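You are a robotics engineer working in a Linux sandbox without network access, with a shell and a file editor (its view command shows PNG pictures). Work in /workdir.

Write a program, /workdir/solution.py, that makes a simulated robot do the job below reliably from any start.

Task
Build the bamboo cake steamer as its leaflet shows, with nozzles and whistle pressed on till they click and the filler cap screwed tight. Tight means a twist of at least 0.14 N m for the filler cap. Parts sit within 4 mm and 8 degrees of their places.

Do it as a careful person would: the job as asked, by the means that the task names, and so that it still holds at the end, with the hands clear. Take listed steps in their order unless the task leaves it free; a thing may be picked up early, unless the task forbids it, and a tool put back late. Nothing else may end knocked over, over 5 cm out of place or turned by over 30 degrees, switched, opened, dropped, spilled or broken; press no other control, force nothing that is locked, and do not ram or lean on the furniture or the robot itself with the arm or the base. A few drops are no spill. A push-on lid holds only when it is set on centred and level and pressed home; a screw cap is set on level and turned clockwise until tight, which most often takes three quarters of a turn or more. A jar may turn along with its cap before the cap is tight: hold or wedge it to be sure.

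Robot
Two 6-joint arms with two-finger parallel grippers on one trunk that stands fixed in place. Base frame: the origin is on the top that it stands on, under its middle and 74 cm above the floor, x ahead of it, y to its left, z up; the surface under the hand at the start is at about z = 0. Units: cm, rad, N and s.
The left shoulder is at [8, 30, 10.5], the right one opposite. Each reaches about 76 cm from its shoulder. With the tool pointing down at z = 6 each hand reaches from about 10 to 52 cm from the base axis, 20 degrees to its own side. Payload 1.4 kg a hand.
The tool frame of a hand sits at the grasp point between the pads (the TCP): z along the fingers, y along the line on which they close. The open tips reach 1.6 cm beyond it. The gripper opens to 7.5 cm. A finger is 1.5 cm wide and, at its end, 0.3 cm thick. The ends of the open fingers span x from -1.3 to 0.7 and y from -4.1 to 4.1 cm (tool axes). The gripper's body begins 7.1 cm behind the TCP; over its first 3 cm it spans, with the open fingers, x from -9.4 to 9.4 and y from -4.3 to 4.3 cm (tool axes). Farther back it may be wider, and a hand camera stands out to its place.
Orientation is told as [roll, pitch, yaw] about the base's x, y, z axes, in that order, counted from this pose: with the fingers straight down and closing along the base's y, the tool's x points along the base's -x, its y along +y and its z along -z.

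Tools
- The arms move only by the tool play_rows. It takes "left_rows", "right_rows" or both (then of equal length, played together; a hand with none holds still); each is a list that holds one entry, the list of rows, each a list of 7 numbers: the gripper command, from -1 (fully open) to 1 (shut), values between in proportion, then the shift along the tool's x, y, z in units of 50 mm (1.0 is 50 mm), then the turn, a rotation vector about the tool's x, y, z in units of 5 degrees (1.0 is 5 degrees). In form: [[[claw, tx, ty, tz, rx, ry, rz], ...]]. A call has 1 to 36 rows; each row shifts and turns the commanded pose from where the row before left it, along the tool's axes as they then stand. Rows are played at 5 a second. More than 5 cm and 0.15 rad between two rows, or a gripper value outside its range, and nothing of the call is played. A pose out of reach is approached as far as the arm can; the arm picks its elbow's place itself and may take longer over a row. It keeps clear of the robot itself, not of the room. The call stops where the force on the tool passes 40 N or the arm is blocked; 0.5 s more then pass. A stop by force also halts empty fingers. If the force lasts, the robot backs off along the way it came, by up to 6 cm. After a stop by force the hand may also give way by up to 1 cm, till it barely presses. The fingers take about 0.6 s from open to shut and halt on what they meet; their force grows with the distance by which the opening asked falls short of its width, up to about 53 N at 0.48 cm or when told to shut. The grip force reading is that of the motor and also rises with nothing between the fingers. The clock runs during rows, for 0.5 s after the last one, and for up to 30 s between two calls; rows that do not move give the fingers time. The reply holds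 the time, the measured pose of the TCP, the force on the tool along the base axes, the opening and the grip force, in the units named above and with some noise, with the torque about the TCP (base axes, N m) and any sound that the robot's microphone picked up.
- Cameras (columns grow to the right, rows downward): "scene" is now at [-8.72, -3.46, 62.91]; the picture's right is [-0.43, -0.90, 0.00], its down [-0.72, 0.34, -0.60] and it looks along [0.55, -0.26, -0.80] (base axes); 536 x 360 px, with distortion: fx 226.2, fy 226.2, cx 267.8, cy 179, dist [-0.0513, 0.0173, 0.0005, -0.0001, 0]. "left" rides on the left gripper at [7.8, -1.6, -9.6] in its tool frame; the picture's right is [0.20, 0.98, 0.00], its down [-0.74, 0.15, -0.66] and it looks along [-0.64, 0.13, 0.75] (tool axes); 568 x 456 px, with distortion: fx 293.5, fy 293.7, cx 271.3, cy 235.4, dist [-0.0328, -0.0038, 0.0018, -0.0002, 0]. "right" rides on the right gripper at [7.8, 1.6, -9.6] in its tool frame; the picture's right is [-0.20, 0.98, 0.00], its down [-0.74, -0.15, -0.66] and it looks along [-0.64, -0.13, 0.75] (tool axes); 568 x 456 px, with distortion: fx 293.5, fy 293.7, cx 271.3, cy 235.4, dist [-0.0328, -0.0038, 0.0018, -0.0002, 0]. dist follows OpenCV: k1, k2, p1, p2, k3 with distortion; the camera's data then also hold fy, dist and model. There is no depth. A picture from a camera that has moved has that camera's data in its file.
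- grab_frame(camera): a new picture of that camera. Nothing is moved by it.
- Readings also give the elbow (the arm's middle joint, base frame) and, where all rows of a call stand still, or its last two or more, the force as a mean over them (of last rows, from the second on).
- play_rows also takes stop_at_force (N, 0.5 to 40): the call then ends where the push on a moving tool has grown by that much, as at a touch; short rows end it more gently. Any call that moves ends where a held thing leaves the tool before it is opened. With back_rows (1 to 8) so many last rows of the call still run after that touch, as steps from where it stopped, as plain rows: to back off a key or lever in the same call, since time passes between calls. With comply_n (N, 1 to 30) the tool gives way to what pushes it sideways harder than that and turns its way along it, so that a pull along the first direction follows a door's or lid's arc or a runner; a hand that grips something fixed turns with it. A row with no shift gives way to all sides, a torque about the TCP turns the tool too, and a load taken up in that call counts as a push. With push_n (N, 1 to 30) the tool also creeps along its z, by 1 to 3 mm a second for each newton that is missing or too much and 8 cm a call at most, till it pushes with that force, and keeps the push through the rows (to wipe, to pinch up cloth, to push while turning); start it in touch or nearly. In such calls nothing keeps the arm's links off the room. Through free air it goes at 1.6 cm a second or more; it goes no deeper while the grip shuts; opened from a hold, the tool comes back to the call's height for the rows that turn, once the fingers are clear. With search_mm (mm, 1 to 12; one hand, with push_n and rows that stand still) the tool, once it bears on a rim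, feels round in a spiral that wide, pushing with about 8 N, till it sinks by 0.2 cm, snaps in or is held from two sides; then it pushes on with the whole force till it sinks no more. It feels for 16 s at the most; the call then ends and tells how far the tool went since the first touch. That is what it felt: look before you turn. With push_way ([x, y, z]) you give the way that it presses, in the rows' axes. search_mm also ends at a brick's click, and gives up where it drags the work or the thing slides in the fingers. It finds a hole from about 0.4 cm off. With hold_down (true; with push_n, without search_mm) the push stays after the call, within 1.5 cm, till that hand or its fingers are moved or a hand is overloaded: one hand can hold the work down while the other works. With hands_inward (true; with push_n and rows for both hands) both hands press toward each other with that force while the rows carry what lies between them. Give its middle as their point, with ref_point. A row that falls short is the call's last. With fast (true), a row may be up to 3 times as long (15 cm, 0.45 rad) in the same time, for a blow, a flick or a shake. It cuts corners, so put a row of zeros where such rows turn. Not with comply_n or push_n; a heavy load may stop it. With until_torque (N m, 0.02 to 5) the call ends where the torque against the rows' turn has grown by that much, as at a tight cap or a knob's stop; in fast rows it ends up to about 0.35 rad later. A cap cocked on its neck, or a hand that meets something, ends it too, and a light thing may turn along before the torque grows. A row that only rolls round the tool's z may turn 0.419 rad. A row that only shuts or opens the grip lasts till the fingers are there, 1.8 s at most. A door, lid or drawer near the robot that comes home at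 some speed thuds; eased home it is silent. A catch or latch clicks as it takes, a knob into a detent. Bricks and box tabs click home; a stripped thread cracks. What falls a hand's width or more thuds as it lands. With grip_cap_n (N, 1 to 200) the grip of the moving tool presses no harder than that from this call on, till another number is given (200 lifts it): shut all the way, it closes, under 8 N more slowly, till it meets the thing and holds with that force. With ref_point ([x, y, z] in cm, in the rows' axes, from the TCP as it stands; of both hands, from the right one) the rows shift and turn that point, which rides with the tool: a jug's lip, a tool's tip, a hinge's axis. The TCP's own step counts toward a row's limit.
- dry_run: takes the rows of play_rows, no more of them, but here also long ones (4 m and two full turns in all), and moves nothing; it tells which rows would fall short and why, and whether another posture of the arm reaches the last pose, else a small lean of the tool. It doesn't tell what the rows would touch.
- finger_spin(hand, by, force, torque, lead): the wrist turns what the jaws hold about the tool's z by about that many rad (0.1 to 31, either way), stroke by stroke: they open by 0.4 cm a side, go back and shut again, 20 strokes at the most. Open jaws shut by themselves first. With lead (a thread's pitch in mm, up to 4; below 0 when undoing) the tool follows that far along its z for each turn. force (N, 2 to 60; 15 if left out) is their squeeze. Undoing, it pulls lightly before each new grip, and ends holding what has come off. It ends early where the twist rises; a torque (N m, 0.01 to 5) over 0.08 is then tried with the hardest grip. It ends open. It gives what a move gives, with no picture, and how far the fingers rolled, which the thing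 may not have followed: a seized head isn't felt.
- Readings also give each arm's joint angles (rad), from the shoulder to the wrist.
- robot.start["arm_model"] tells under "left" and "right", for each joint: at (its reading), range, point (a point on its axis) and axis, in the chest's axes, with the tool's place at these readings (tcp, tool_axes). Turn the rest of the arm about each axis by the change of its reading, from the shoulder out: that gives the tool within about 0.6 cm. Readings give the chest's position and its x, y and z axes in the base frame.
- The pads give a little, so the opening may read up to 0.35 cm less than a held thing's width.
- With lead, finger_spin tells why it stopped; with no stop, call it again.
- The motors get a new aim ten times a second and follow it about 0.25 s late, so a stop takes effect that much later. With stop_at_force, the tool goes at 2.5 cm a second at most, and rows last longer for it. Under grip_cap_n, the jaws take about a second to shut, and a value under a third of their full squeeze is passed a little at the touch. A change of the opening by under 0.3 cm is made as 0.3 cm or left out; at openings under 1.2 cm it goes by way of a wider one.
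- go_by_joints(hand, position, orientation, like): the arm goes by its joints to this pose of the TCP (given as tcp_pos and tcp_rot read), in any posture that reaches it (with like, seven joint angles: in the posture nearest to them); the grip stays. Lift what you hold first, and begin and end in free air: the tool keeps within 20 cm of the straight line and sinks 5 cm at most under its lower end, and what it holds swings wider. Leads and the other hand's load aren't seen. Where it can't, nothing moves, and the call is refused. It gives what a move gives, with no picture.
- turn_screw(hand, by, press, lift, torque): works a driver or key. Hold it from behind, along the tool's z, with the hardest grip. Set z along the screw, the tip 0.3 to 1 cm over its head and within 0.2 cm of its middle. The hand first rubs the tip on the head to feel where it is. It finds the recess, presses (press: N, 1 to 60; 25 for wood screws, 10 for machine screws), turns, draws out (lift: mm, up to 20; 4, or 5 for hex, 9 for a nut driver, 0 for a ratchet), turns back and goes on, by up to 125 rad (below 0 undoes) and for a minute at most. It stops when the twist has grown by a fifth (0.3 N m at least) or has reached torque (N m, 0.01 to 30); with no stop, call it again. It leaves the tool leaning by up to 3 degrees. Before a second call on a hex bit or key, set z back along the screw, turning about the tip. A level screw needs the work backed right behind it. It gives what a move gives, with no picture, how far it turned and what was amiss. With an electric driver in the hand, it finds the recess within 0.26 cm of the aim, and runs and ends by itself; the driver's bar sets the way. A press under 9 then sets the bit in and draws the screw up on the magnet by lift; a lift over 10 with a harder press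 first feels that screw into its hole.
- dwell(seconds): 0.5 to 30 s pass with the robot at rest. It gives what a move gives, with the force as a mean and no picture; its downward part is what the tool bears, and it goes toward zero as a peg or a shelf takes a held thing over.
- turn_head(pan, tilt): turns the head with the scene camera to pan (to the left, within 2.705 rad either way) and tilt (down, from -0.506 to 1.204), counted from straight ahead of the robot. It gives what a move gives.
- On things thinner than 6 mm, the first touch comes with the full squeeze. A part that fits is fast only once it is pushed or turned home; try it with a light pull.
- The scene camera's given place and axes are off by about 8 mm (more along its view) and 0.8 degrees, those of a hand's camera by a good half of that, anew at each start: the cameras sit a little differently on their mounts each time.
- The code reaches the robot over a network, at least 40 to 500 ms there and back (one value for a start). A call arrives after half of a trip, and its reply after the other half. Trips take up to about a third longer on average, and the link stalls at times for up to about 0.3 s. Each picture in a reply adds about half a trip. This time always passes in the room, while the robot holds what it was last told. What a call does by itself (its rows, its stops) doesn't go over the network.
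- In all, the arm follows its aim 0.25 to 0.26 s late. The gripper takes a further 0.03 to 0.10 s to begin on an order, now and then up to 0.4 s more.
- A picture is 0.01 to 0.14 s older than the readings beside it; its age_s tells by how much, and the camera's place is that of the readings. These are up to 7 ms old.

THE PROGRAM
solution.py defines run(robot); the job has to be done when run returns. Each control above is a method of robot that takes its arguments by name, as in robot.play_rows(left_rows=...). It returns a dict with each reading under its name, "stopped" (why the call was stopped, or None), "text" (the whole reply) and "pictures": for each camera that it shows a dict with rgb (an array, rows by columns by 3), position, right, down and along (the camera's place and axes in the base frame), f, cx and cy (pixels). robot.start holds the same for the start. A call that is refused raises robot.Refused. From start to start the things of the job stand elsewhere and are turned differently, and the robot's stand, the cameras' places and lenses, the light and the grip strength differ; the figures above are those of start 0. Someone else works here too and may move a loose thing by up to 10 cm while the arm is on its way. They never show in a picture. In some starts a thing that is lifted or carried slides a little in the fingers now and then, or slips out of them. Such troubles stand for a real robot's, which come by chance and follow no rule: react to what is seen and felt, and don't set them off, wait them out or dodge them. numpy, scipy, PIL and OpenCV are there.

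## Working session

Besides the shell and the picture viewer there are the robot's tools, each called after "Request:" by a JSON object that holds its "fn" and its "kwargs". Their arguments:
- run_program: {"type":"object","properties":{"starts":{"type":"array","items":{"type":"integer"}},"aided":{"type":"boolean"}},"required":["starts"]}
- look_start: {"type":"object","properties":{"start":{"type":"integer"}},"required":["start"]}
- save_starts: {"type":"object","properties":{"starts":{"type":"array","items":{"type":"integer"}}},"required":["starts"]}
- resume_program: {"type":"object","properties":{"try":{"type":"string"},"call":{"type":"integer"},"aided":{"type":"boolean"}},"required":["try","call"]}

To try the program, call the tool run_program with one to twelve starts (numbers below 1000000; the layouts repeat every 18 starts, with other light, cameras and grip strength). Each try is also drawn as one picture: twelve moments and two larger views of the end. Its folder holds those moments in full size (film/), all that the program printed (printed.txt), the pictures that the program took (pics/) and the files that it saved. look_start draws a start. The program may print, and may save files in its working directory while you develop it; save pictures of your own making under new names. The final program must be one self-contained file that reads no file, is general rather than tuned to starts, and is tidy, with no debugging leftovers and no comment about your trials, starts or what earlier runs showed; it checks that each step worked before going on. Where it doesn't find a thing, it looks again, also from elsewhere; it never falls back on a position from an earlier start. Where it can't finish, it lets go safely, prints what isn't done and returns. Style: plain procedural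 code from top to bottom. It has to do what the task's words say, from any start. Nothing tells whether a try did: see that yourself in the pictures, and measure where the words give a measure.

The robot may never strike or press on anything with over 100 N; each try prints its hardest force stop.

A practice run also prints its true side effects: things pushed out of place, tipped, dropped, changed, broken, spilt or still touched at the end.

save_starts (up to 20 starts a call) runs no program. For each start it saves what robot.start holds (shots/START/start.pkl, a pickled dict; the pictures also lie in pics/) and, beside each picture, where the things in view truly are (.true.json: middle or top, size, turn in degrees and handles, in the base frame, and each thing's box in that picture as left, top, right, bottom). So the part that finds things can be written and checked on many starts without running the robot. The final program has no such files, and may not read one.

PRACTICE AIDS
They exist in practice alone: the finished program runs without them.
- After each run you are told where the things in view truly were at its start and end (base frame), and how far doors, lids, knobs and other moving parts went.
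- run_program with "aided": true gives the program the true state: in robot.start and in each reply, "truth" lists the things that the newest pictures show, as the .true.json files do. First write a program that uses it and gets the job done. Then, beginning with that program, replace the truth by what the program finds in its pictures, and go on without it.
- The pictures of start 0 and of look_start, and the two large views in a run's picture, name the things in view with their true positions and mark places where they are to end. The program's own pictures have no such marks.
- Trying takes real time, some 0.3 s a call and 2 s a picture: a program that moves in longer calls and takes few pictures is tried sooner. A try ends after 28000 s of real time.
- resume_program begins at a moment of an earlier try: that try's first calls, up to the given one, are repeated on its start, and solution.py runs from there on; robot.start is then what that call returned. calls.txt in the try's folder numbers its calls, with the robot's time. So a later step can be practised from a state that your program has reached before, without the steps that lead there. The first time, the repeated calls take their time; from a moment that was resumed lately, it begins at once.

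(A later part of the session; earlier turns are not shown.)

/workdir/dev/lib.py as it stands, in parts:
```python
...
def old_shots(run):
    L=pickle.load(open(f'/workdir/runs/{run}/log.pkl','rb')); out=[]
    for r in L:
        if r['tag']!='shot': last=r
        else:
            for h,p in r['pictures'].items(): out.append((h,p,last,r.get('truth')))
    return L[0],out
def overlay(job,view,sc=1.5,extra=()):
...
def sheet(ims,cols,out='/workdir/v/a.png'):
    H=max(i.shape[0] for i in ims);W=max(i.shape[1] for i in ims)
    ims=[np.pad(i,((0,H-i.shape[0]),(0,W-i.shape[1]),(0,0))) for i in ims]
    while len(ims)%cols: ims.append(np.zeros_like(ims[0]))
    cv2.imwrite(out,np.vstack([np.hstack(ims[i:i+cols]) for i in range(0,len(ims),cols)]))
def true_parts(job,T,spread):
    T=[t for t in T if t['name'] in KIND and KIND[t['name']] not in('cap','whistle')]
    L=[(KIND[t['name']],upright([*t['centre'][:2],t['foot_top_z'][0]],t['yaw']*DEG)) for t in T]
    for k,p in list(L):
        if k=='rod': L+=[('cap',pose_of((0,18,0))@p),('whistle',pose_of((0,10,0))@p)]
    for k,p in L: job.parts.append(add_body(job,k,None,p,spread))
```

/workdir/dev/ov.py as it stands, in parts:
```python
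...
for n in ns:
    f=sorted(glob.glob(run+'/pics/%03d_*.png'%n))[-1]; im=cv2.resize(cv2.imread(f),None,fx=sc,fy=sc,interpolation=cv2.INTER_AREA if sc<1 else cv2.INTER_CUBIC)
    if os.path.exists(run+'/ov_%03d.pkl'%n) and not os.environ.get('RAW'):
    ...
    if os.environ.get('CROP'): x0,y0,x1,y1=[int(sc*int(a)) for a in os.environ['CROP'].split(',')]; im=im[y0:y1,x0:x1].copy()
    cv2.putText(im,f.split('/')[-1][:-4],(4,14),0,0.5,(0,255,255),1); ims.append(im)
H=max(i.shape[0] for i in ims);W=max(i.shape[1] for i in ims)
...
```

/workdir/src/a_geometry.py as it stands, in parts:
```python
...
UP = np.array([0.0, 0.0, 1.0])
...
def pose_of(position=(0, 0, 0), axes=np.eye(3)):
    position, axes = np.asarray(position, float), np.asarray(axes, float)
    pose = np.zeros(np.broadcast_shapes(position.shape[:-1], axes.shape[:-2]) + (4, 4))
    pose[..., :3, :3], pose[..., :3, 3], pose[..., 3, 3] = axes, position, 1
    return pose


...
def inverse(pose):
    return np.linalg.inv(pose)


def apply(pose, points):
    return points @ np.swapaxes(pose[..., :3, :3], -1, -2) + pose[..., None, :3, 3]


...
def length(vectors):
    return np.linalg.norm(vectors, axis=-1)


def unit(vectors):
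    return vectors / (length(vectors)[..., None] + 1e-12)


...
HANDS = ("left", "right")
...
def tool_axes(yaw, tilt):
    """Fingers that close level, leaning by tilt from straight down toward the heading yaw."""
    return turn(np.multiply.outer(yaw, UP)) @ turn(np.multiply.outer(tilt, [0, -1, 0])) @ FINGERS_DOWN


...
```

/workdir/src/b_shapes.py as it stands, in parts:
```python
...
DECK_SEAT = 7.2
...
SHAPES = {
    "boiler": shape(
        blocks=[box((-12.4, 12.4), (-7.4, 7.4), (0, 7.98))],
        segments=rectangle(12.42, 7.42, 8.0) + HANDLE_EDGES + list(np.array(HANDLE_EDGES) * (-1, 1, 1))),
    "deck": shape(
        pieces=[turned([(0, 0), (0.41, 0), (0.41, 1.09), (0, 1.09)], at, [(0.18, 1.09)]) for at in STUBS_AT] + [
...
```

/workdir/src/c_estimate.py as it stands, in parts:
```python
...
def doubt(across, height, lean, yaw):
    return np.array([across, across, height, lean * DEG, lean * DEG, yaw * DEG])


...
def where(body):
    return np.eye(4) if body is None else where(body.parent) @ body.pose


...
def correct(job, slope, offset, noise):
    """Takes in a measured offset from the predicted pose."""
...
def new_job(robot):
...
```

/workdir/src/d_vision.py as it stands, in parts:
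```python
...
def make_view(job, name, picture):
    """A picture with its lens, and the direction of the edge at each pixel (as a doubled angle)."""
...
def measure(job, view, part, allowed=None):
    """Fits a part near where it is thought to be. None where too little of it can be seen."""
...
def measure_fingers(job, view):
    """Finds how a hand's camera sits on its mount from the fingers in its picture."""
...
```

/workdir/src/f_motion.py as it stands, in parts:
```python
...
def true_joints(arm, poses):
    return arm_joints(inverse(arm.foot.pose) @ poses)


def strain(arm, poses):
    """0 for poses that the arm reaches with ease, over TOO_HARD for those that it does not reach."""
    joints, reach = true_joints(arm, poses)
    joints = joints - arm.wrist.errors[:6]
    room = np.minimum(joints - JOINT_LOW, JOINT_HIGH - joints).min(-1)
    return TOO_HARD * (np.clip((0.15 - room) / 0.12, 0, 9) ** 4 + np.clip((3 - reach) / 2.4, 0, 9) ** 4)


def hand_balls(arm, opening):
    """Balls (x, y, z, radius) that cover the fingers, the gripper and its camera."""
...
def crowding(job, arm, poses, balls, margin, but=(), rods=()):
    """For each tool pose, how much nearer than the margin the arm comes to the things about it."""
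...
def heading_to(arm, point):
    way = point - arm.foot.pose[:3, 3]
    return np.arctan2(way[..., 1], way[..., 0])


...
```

View /workdir/runs/007_start3/film.png

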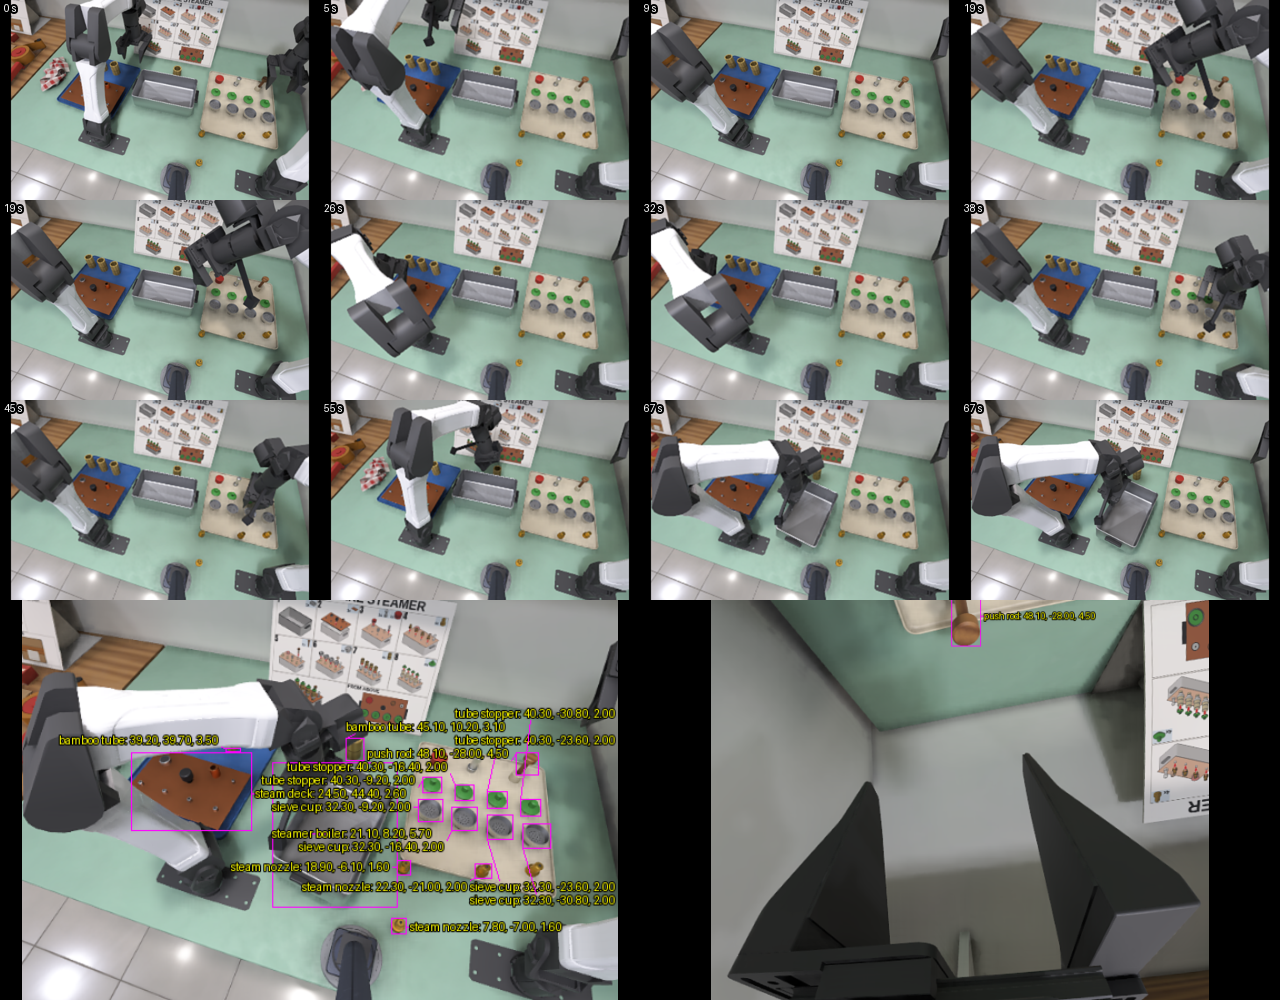

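```bash
cd /workdir && sed -n '/BOILER/,$p' runs/007_start7/out.txt | cut -c1-260 | head -100; python3 dev/ov.py 007_start7 4 0.65 28-60
```

```text
==== BOILER (29.39 -24.55 -0.00 y170 l0.0) call 25 cpu 13
 plan boi0 0.1 right (31.00 -20.00 0.00 y-180 l0.0)
 TAKE right boi0 (29.39 -24.55 -0.00 y170 l0.0) grip (27.85 -31.80 6.84 y-10 l160.0)
  #26 t70 play r n16  [26.04, -31.45, 10.35] F [0.6, -0.1, 0.2] M [-0.04, 0.02, -0.03] o 2.79 g 0.0  
       trail [-0.16 -0.1  -0.14] [-0.05  0.06 -0.19] tool (25.71 -31.59 10.52 y-10 l160.0) 
  #27 LOOK right boi0:72/1 cup16:76/1 sto6:61/3 sto10:58/0 noz7:46/0 ?noz19:23 ?whi4:20 lost: ['whi4', 'noz19']
     truth boi0 d[-0.57 -0.24 -0.  ] z[0.0, 8.0] T0
  #28 t73 play r n5  [28.34, -31.17, 6.76] F [0.2, 0.1, 1.1] M [0.0, -0.02, -0.02] o 2.79 g 0.0  
       trail [-0.12  0.   -0.07] [-0.22  0.05 -0.06] tool (27.78 -31.67 6.92 y-9 l160.0) 
  #29 t74 play r n3  [28.31, -31.27, 6.75] F [-0.9, -3.8, 0.1] M [0.59, -0.33, 0.17] o 0.29 g 51.8  
       trail [-0.15 -0.1  -0.08] [-0.5  -0.03 -0.05] tool (27.75 -31.77 6.91 y-9 l159.8) 
  #30 t76 play r n4  [27.08, -31.99, 9.32] F [-0.5, -0.6, -17.6] M [-1.08, 0.21, -0.01] o 0.36 g 52.2  
       trail [-1.41 -0.81 -0.71] [-3.36  3.62  0.15] tool (26.50 -32.49 9.48 y-9 l162.6) held (27.49 -25.58 2.14 y171 l4.6)
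 LINE UP
  #31 t78 play r n8  [31.1, -27.48, 8.9] F [0.5, 0.1, -16.5] M [-1.14, 0.05, 0.01] o 0.38 g 51.8  
       trail [-0.25 -0.68  0.38] [-1.73  0.85  0.44] tool (30.48 -28.08 9.08 y1 l160.6) held (30.59 -20.88 1.96 y-180 l1.9)
  #32 LOOK right boi0:60/8 boi0:84/6 sto6:60/1 cap2:66/1 ?noz19:0 ?whi4:39 lost: ['whi4', 'noz19']
     truth boi0 d[-0.74 -0.08  0.67] z[0.4, 10.0] T6
  #33 t80 play r n3  [31.28, -26.88, 7.48] F [-0.4, -0.7, -12.3] M [-0.72, 0.01, 0.1] o 0.29 g 51.8  
       trail [-0.31 -0.78  0.46] [-2.16  1.03  0.59] tool (30.63 -27.55 7.61 y0 l160.1) held (30.84 -20.20 0.64 y-180 l0.6)
  #34 LOOK right boi0:80/3 sto6:55/0 cap2:70/0 ?noz19:0 ?whi4:32 lost: ['whi4', 'noz19']
     truth boi0 d[-0.59 -0.35  0.32] z[0.0, 8.6] T2
  #35 t82 play r n2  [31.32, -26.57, 7.12] F [0.4, -1.3, -12.2] M [-0.75, 0.36, 0.06] o 0.29 g 52.6  
       trail [-0.32 -0.65  0.3 ] [-2.04  1.14  0.7 ] tool (30.67 -27.26 7.26 y0 l159.7) held (30.93 -19.89 0.46 y-180 l0.2)
  #36 LOOK right boi0:85/2 sto6:57/1 cap2:69/1 ?noz19:0 ?whi4:37 lost: ['whi4', 'noz19']
     truth boi0 d[-0.54 -0.43  0.35] z[0.0, 8.2] T1
 place (31.00 -20.00 0.00 y-180 l0.0)
 LOWER
  #37 t84 play r n2  [31.21, -26.64, 7.04] F [-2.4, -1.1, -14.4] M [-0.75, 0.17, 0.11] o 0.29 g 51.7  
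       trail [-0.44 -0.55  0.27] [-1.68  1.34  0.52] tool (30.59 -27.30 7.18 y0 l159.5) held (30.87 -19.91 0.41 y180 l0.3)
  #38 t85 play r n2  [31.26, -26.69, 6.98] F [-1.6, -0.9, -11.9] M [-0.73, -0.04, 0.14] o 0.29 g 52.3  
       trail [-0.51 -0.54  0.29] [-1.44  1.62  0.12] tool (30.64 -27.35 7.12 y-0 l159.5) held (30.95 -19.96 0.35 y180 l0.4)
  #39 t86 play r n2  [31.29, -26.65, 6.93] F [0.2, -1.0, -11.1] M [-0.56, 0.43, 0.06] o 0.29 g 51.8  
       trail [-0.55 -0.49  0.31] [-1.2   1.73 -0.06] tool (30.67 -27.31 7.07 y0 l159.4) held (30.97 -19.92 0.30 y180 l0.3)
  #40 t87 play r n4 {'stop_at_force': 4} [31.15, -26.73, 6.81] F [1.6, 1.6, -2.4] M [-0.24, 0.43, 0.01] o 0.29 g 52.0 stopped in row 2 (right hand): the force on the tool changed by as much as was asked; the commanded pose now l {'stopped in row 2 (right hand)
       trail [0. 0. 0.] [0. 0. 0.] tool (30.53 -27.39 6.95 y0 l159.7) held (30.78 -20.05 0.13 y180 l0.4)
 lowered 0.13
 LET GO
  #41 t89 play r n3  [31.15, -26.75, 6.79] F [-0.3, 0.9, 1.2] M [0.02, 0.01, 0.03] o 1.2 g 0.0  
       trail [ 0.   -0.02 -0.02] [-0.05 -0.   -0.02] tool (30.53 -27.41 6.93 y0 l159.7) 
  #42 t90 play r n4  [31.18, -26.65, 9.8] F [-0.5, 0.3, -0.5] M [0.01, 0.01, 0.0] o 1.2 g 0.0  
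       trail [ 0.02  0.09 -0.01] [ 0.33 -0.23  0.13] tool (30.55 -27.29 9.93 y0 l159.4) 
  #43 LOOK right boi0:82/0 sto6:62/3 cap2:68/0 ?noz19:0 ?whi4:36 lost: ['whi4', 'noz19']
     truth boi0 d[-0.72 -0.55  0.17] z[0.0, 8.0] T0
 rel (30.75 -20.05 0.17 y180 l0.4)
==== FIT deck [0.  0.  7.2] call 43 cpu 19
 plan dec1 0.6 right (30.80 -20.06 7.37 y180 l0.4)
 TAKE right dec1 (26.56 4.90 0.41 y-83 l0.0) grip (27.73 4.74 4.35 y87 l160.0)
  #44 t95 play r n18  [27.86, 4.02, 8.91] F [-0.2, -0.6, 0.5] M [-0.02, 0.02, 0.0] o 5.29 g 0.1  
       trail [-0.07  0.07  0.43] [ 0.26 -0.1  -0.12] tool (27.58 2.81 8.58 y87 l159.8) 
  #45 LOOK right dec1:73/3 tub17:91/0 tub13:85/1 ?noz19:0 ?whi4:0 lost: ['whi4', 'noz19']
     truth boi0 d[-0.71 -0.55  0.18] z[0.0, 8.0] T0
  #46 t98 play r n5  [27.94, 5.89, 4.48] F [-1.0, -0.5, -0.1] M [-0.02, 0.0, 0.03] o 5.29 g 0.1  
       trail [0.1  0.24 0.42] [ 0.5  -0.31 -0.1 ] tool (27.80 4.78 4.37 y87 l159.8) 
  #47 t98 play r n2  [27.76, 5.66, 4.29] F [0.5, 1.9, 0.5] M [-0.03, -0.02, 0.0] o 5.29 g 0.1  
       trail [0.07 0.18 0.25] [ 0.42 -0.28  0.08] tool (27.62 4.55 4.19 y87 l160.1) 
  #48 t100 play r n3  [27.78, 5.63, 4.32] F [1.4, 1.9, 0.5] M [-0.01, 0.19, 0.01] o 2.69 g 51.9  
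       trail [0.09 0.15 0.28] [ 0.47 -0.28 -0.09] tool (27.64 4.52 4.22 y87 l160.0) 
  #49 t102 play r n4  [27.61, 5.34, 7.11] F [0.3, -0.4, -4.5] M [-0.02, -0.03, 0.0] o 2.69 g 52.3  
       trail [-0.09 -0.09 -0.13] [-0.2   0.12 -0.12] tool (27.46 4.26 7.01 y87 l160.7) held (26.26 4.47 3.21 y-83 l0.8)
 LINE UP
  #50 t109 play r n33  [30.51, -20.56, 13.5] F [1.8, -0.2, -4.5] M [-0.08, 0.07, 0.0] o 2.69 g 52.3  
       trail [-0.21 -0.1  -0.17] [-0.09  0.86  0.28] tool (30.22 -21.28 13.62 y-10 l161.3) held (30.53 -20.15 9.81 y-180 l1.3)
  #51 LOOK right dec1:67/2 tub5:90/2 ?noz19:0 ?whi4:0 lost: ['whi4', 'noz19']
     truth boi0 d[-0.71 -0.55  0.17] z[0.0, 8.0] T0; dec1 d[-0.1  -0.58 -0.02] z[9.5, 14.4] T1
  #52 t111 play r n2  [30.79, -20.6, 12.43] F [0.5, 0.0, -3.2] M [-0.05, 0.01, -0.01] o 2.69 g 51.9  
       trail [-0.22 -0.19 -0.14] [-0.2   0.94  0.14] tool (30.48 -21.32 12.55 y-10 l160.4) held (30.78 -20.21 8.80 y180 l0.5)
  #53 LOOK right dec1:66/0 tub5:92/0 ?noz19:0 ?whi4:0 lost: ['whi4', 'noz19']
     truth boi0 d[-0.71 -0.55  0.17] z[0.0, 8.0] T0; dec1 d[-0.1  -0.56  0.  ] z[8.6, 13.1] T0
 place (30.81 -20.05 7.37 y180 l0.4)
 LOWER
  #54 t112 play r n2  [30.84, -20.43, 12.32] F [0.7, 0.1, -4.1] M [-0.01, 0.01, 0.02] o 2.69 g 51.9  
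       trail [-0.2  -0.13 -0.02] [-0.14  0.72  0.26] tool (30.53 -21.14 12.44 y-10 l160.2) held (30.84 -20.03 8.70 y180 l0.3)
  #55 t114 play r n8 {'stop_at_force': 4} [30.83, -20.42, 11.3] F [0.8, -0.1, -1.7] M [-0.12, 0.03, 0.01] o 2.69 g 52.1 stopped in row 6 (right hand): the force on the tool changed by as much as was asked; the commanded pose now l {'stopped in row 6 (right han
       trail [0. 0. 0.] [0. 0. 0.] tool (30.52 -21.15 11.42 y-10 l160.1) held (30.83 -20.04 7.68 y180 l0.3)
 lowered 0.31
 LET GO
  #56 t116 play r n3  [30.82, -20.36, 11.29] F [-2.1, -0.5, -0.4] M [0.02, 0.03, -0.02] o 3.7 g 0.0  
       trail [-0.01  0.06 -0.01] [-0.   -0.    0.06] tool (30.51 -21.09 11.41 y-10 l160.1) 
  #57 t117 play r n4  [30.84, -20.39, 14.26] F [-0.7, 0.0, -0.7] M [-0.01, 0.02, 0.01] o 3.7 g 0.1  
       trail [ 0.01  0.06 -0.04] [-0.02 -0.11  0.  ] tool (30.53 -21.10 14.38 y-10 l160.0) 
  #58 LOOK right dec1:71/6 tub5:93/1 ?noz19:0 ?whi4:0 lost: ['whi4', 'noz19']
     truth boi0 d[-0.7  -0.52  0.18] z[0.0, 8.0] T0; dec1 d[-0.02 -0.57 -0.03] z[7.2, 12.3] T2
 rel (0.03 -0.05 7.48 y0 l0.8)
==== FIT whistle [10.02  4.2   1.02] call 58 cpu 21
Traceback (most recent call last):
  File "solution.py", line 1440, in run
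    else: _run(_Robot(robot))
          ~~~~^^^^^^^^^^^^^^^
  File "solution.py", line 1357, in run
    build(job)
    ~~~~~^^^^^
  File "solution.py", line 1450, in build
    _b(job); park(job,job.busy)
    ~~^^^^^
  File "solution.py", line 1344, in build
    fit(job, seat)
    ~~~^^^^^^^^^^^
  File "solution.py", line 1392, in g
    try: r = f(*a, **k)
```

View /workdir/v/a.png

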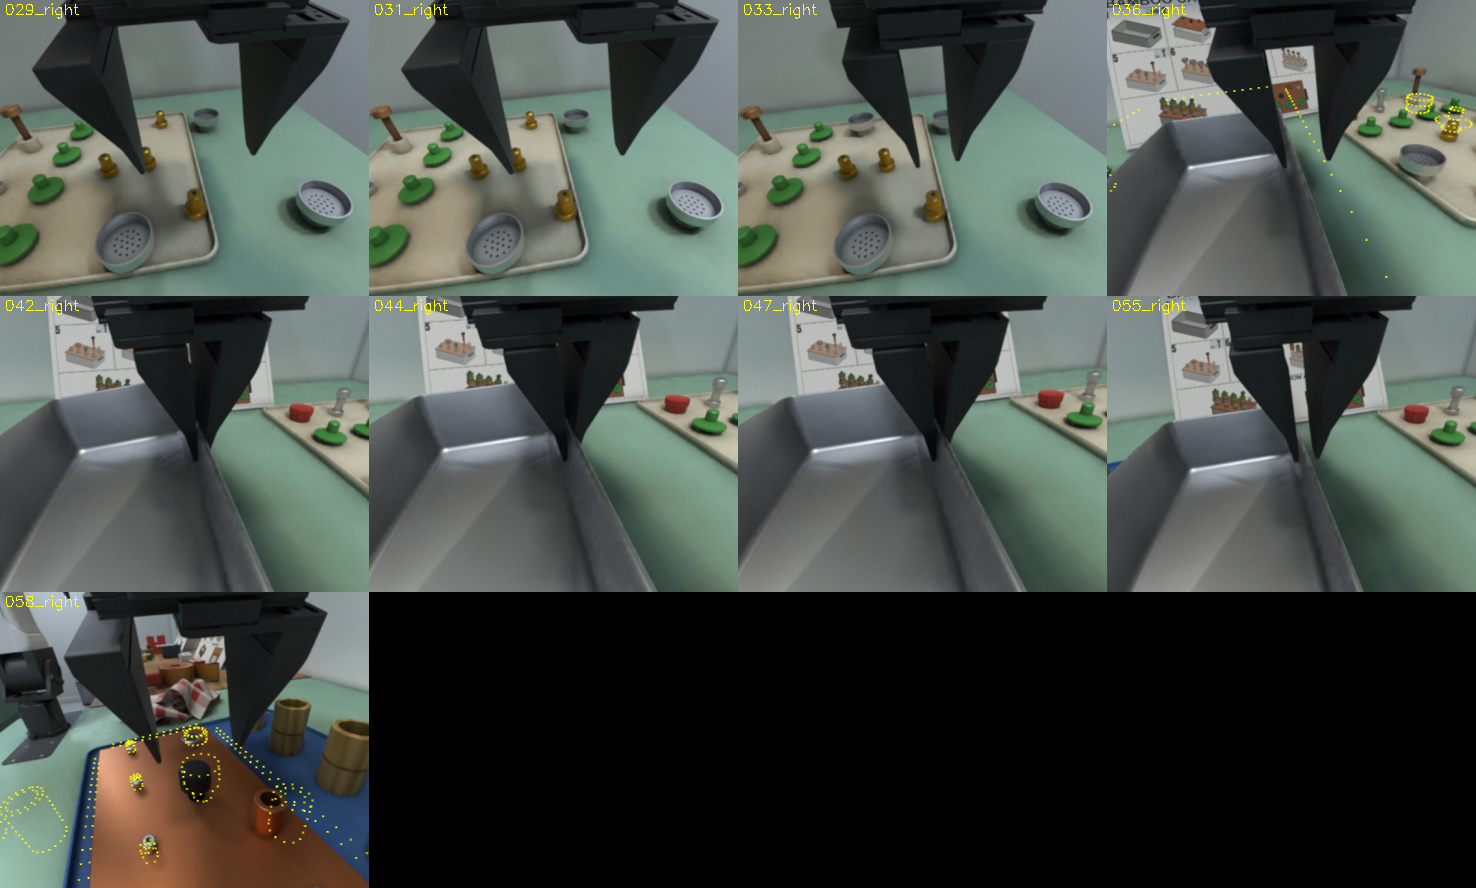

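```bash
cd /workdir
head -12 runs/007_start7/calls.txt | cut -c1-150; cd dev && cat > t9.py <<'E'
from lib import *
ims=[]
for run,pick in (('004_start3',(13,15,33,36)),('004_start7',(54,58))):
    i=int(run.split('start')[1]); _,shots=old_shots(run)
    st=pickle.load(open(f'../shots/{i}/start.pkl','rb')); job=new_job(Record(start=st)); job.parts=[]
    true_parts(job,json.load(open(f'../shots/{i}/pics/000_scene.true.json'))['things'],doubt(.04,.02,.05,.4))
    for h in HANDS: measure_fingers(job,make_view(job,h,st['pictures'][h]))
    for n,(h,pic,last,tr) in enumerate(shots):
        if h=='scene' or n<10: continue
        job.arms[h].opening=last[h+'_opening']; v=make_view(job,h,pic)
        for p in sorted(job.parts,key=lambda p:-SHAPES[p.kind].radius/length(where(p)[:3,3]-where(v.camera)[:3,3])):
            if length(where(p)[:3,3]-where(v.camera)[:3,3])>40: continue
            m=measure(job,v,p)
            if m and m.score>.45: correct(job,m.slope,m.offset,m.noise)
        if n in pick: ims.append(overlay(job,v,1.3)[130:])
sheet(ims,2)
E
python3 t9.py
```

```text
1 2.7 s play_rows
2 6.6 s play_rows
3 10.7 s play_rows
4 14.8 s play_rows
5 15.0 s grab_frame
6 22.7 s play_rows
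7 22.9 s grab_frame
8 30.4 s play_rows
9 36.8 s play_rows
10 37.0 s grab_frame
11 39.2 s play_rows
12 39.4 s grab_frame
```

View /workdir/v/a.png

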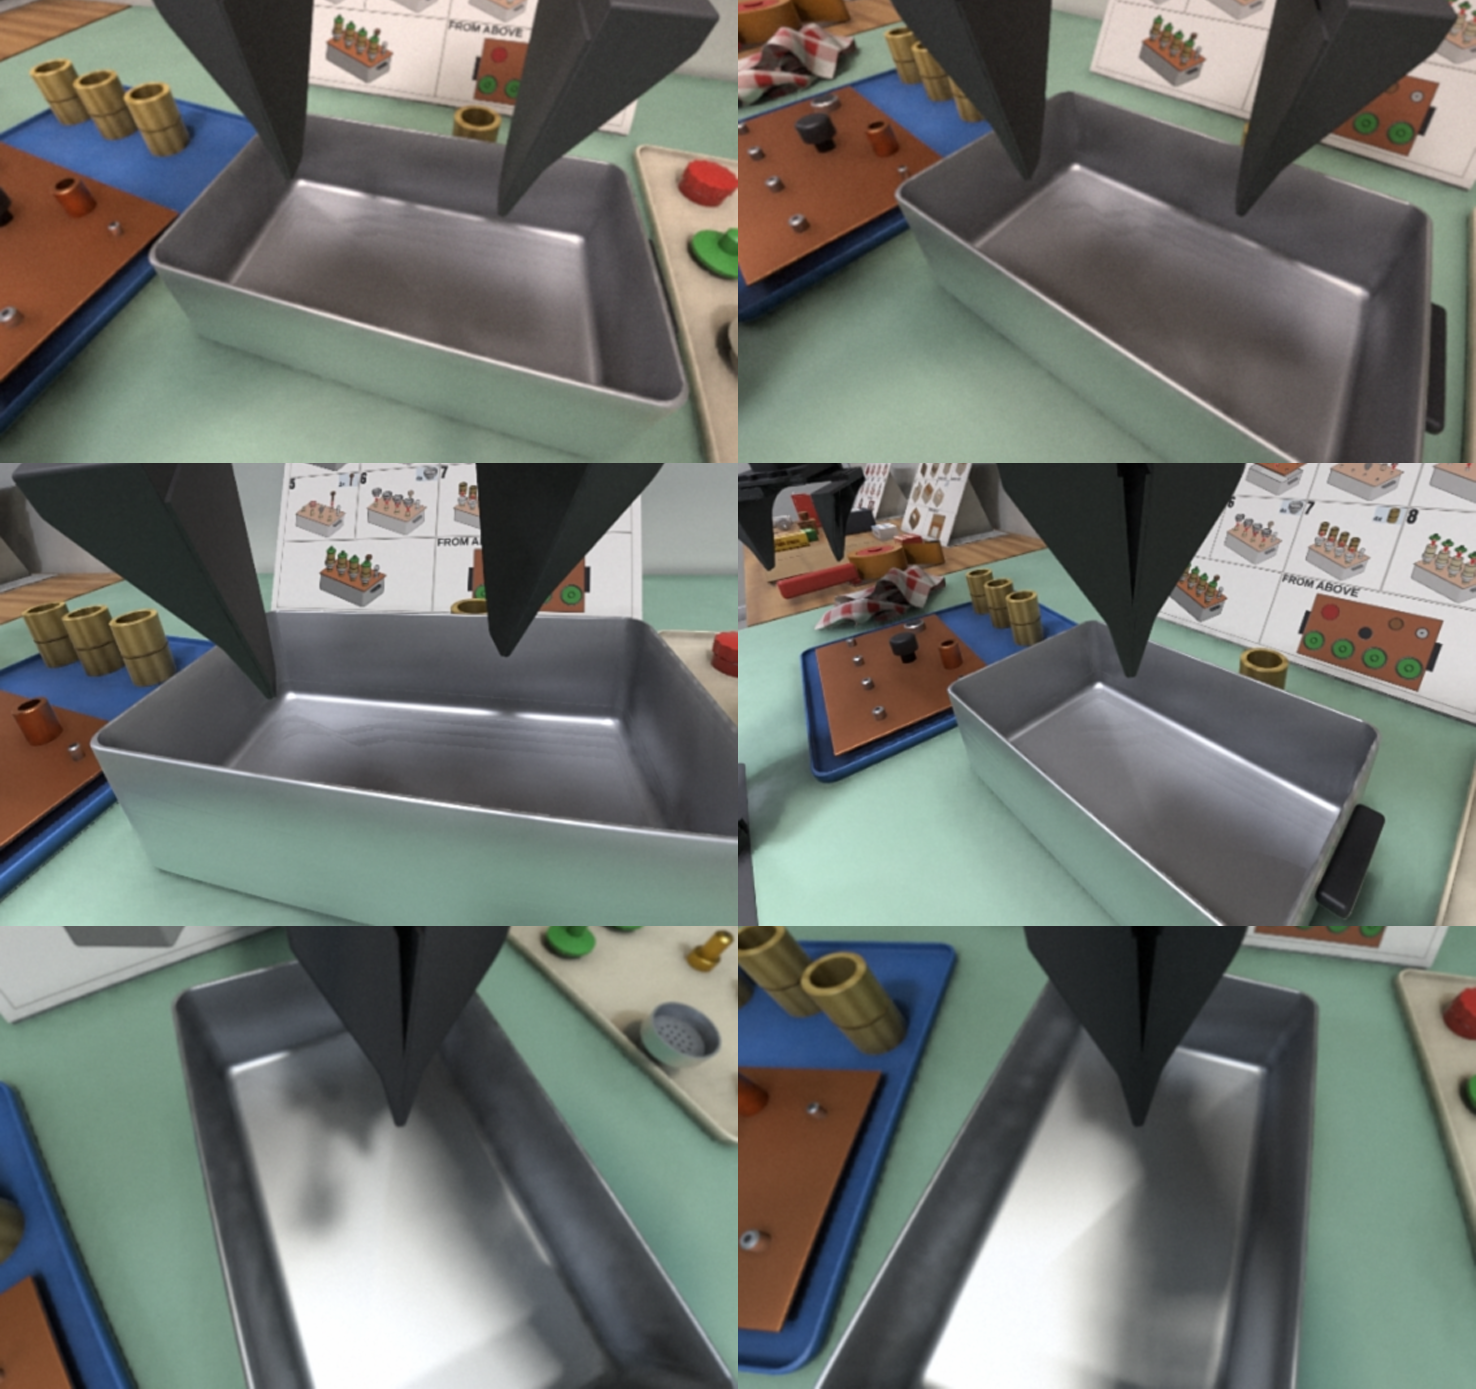

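```bash
cd /workdir/dev && sed -i 's/    for k,p in L: job.parts.append(add_body(job,k,None,p,spread))/    job.parts=[]\n    for k,p in L: job.parts.append(add_body(job,k,None,p,spread)); job.parts[-1].lost=False/' lib.py && python3 - <<'E'
s=open('ov.py').read()
a=s.index('ns=[]'); b=s.index("im=cv2.resize")
s=s[:a]+'''ns=[]
looks=sorted(int(f.split('_')[-1][:-4]) for f in glob.glob(run+'/ov_*.pkl'))
files=sorted((f for f in glob.glob(run+'/pics/*.png') if '/000_' not in f),key=lambda f:int(f.split('/')[-1].split('_')[0]))
if len(files)!=len(looks): print('counts',len(files),len(looks))
F=dict(zip(looks[::-1],files[::-1]))
for a in sys.argv[4:]:
    lo,hi=(a.split('-')*2)[:2]; ns+=[n for n in range(int(lo),int(hi)+1) if n in F]
for n in ns:
    f=F[n]; '''+s[b:]
s=s.replace("f.split('/')[-1][:-4],(4,14)","str(n),(4,14)")
open('ov.py','w').write(s)
E
ls ../runs/007_start7/pics/*.png | xargs -n1 basename | tr '\n' ' '; python3 - <<'E'
from lib import *
job=pickle.load(open('../runs/007_start3/ck_24.pkl','rb')); arm=job.arms['right']; point=np.array([36,-20.6,.4])
yaws=heading_to(arm,point)+np.array([-.7,-.5,0,.35,.7]); h=np.c_[np.cos(yaws),np.sin(yaws),0*yaws]
P=pose_of(point-8*h+12*UP,tool_axes(yaws,0*yaws+.26))
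print(strain(arm,P),crowding(job,arm,P,hand_balls(arm,7.5),4),job.floor.right,job.floor.back)
print(true_joints(arm,P)[0])
print(unit(apply(inverse(P @ arm.mount), point)[:, 0]))
E
```

```text
000_left.png 000_right.png 000_scene.png 007_scene.png 010_scene.png 015_left.png 017_left.png 019_left.png 022_left.png 026_right.png 029_right.png 031_right.png 033_right.png 036_right.png 042_right.png 044_right.png 047_right.png 055_right.png 058_right.png 066_right.png 068_right.png 074_right.png [0. 0. 0. 0. 0.] [0. 0. 0. 0. 0.] -48.0 59.0
[[ 0.49 -0.06  0.29 -0.39 -0.2  -0.87]
 [ 0.45 -0.11  0.34 -0.43 -0.15 -0.63]
 [ 0.3  -0.17  0.39 -0.47  0.01  0.  ]
 [ 0.19 -0.14  0.37 -0.45  0.12  0.45]
 [ 0.1  -0.05  0.29 -0.39  0.2   0.88]]
[[ 0.04 -0.22  0.97]
 [ 0.32 -0.21  0.92]
 [ 0.65 -0.06  0.76]
 [ 0.67  0.05  0.74]
 [ 0.63  0.14  0.76]]
```

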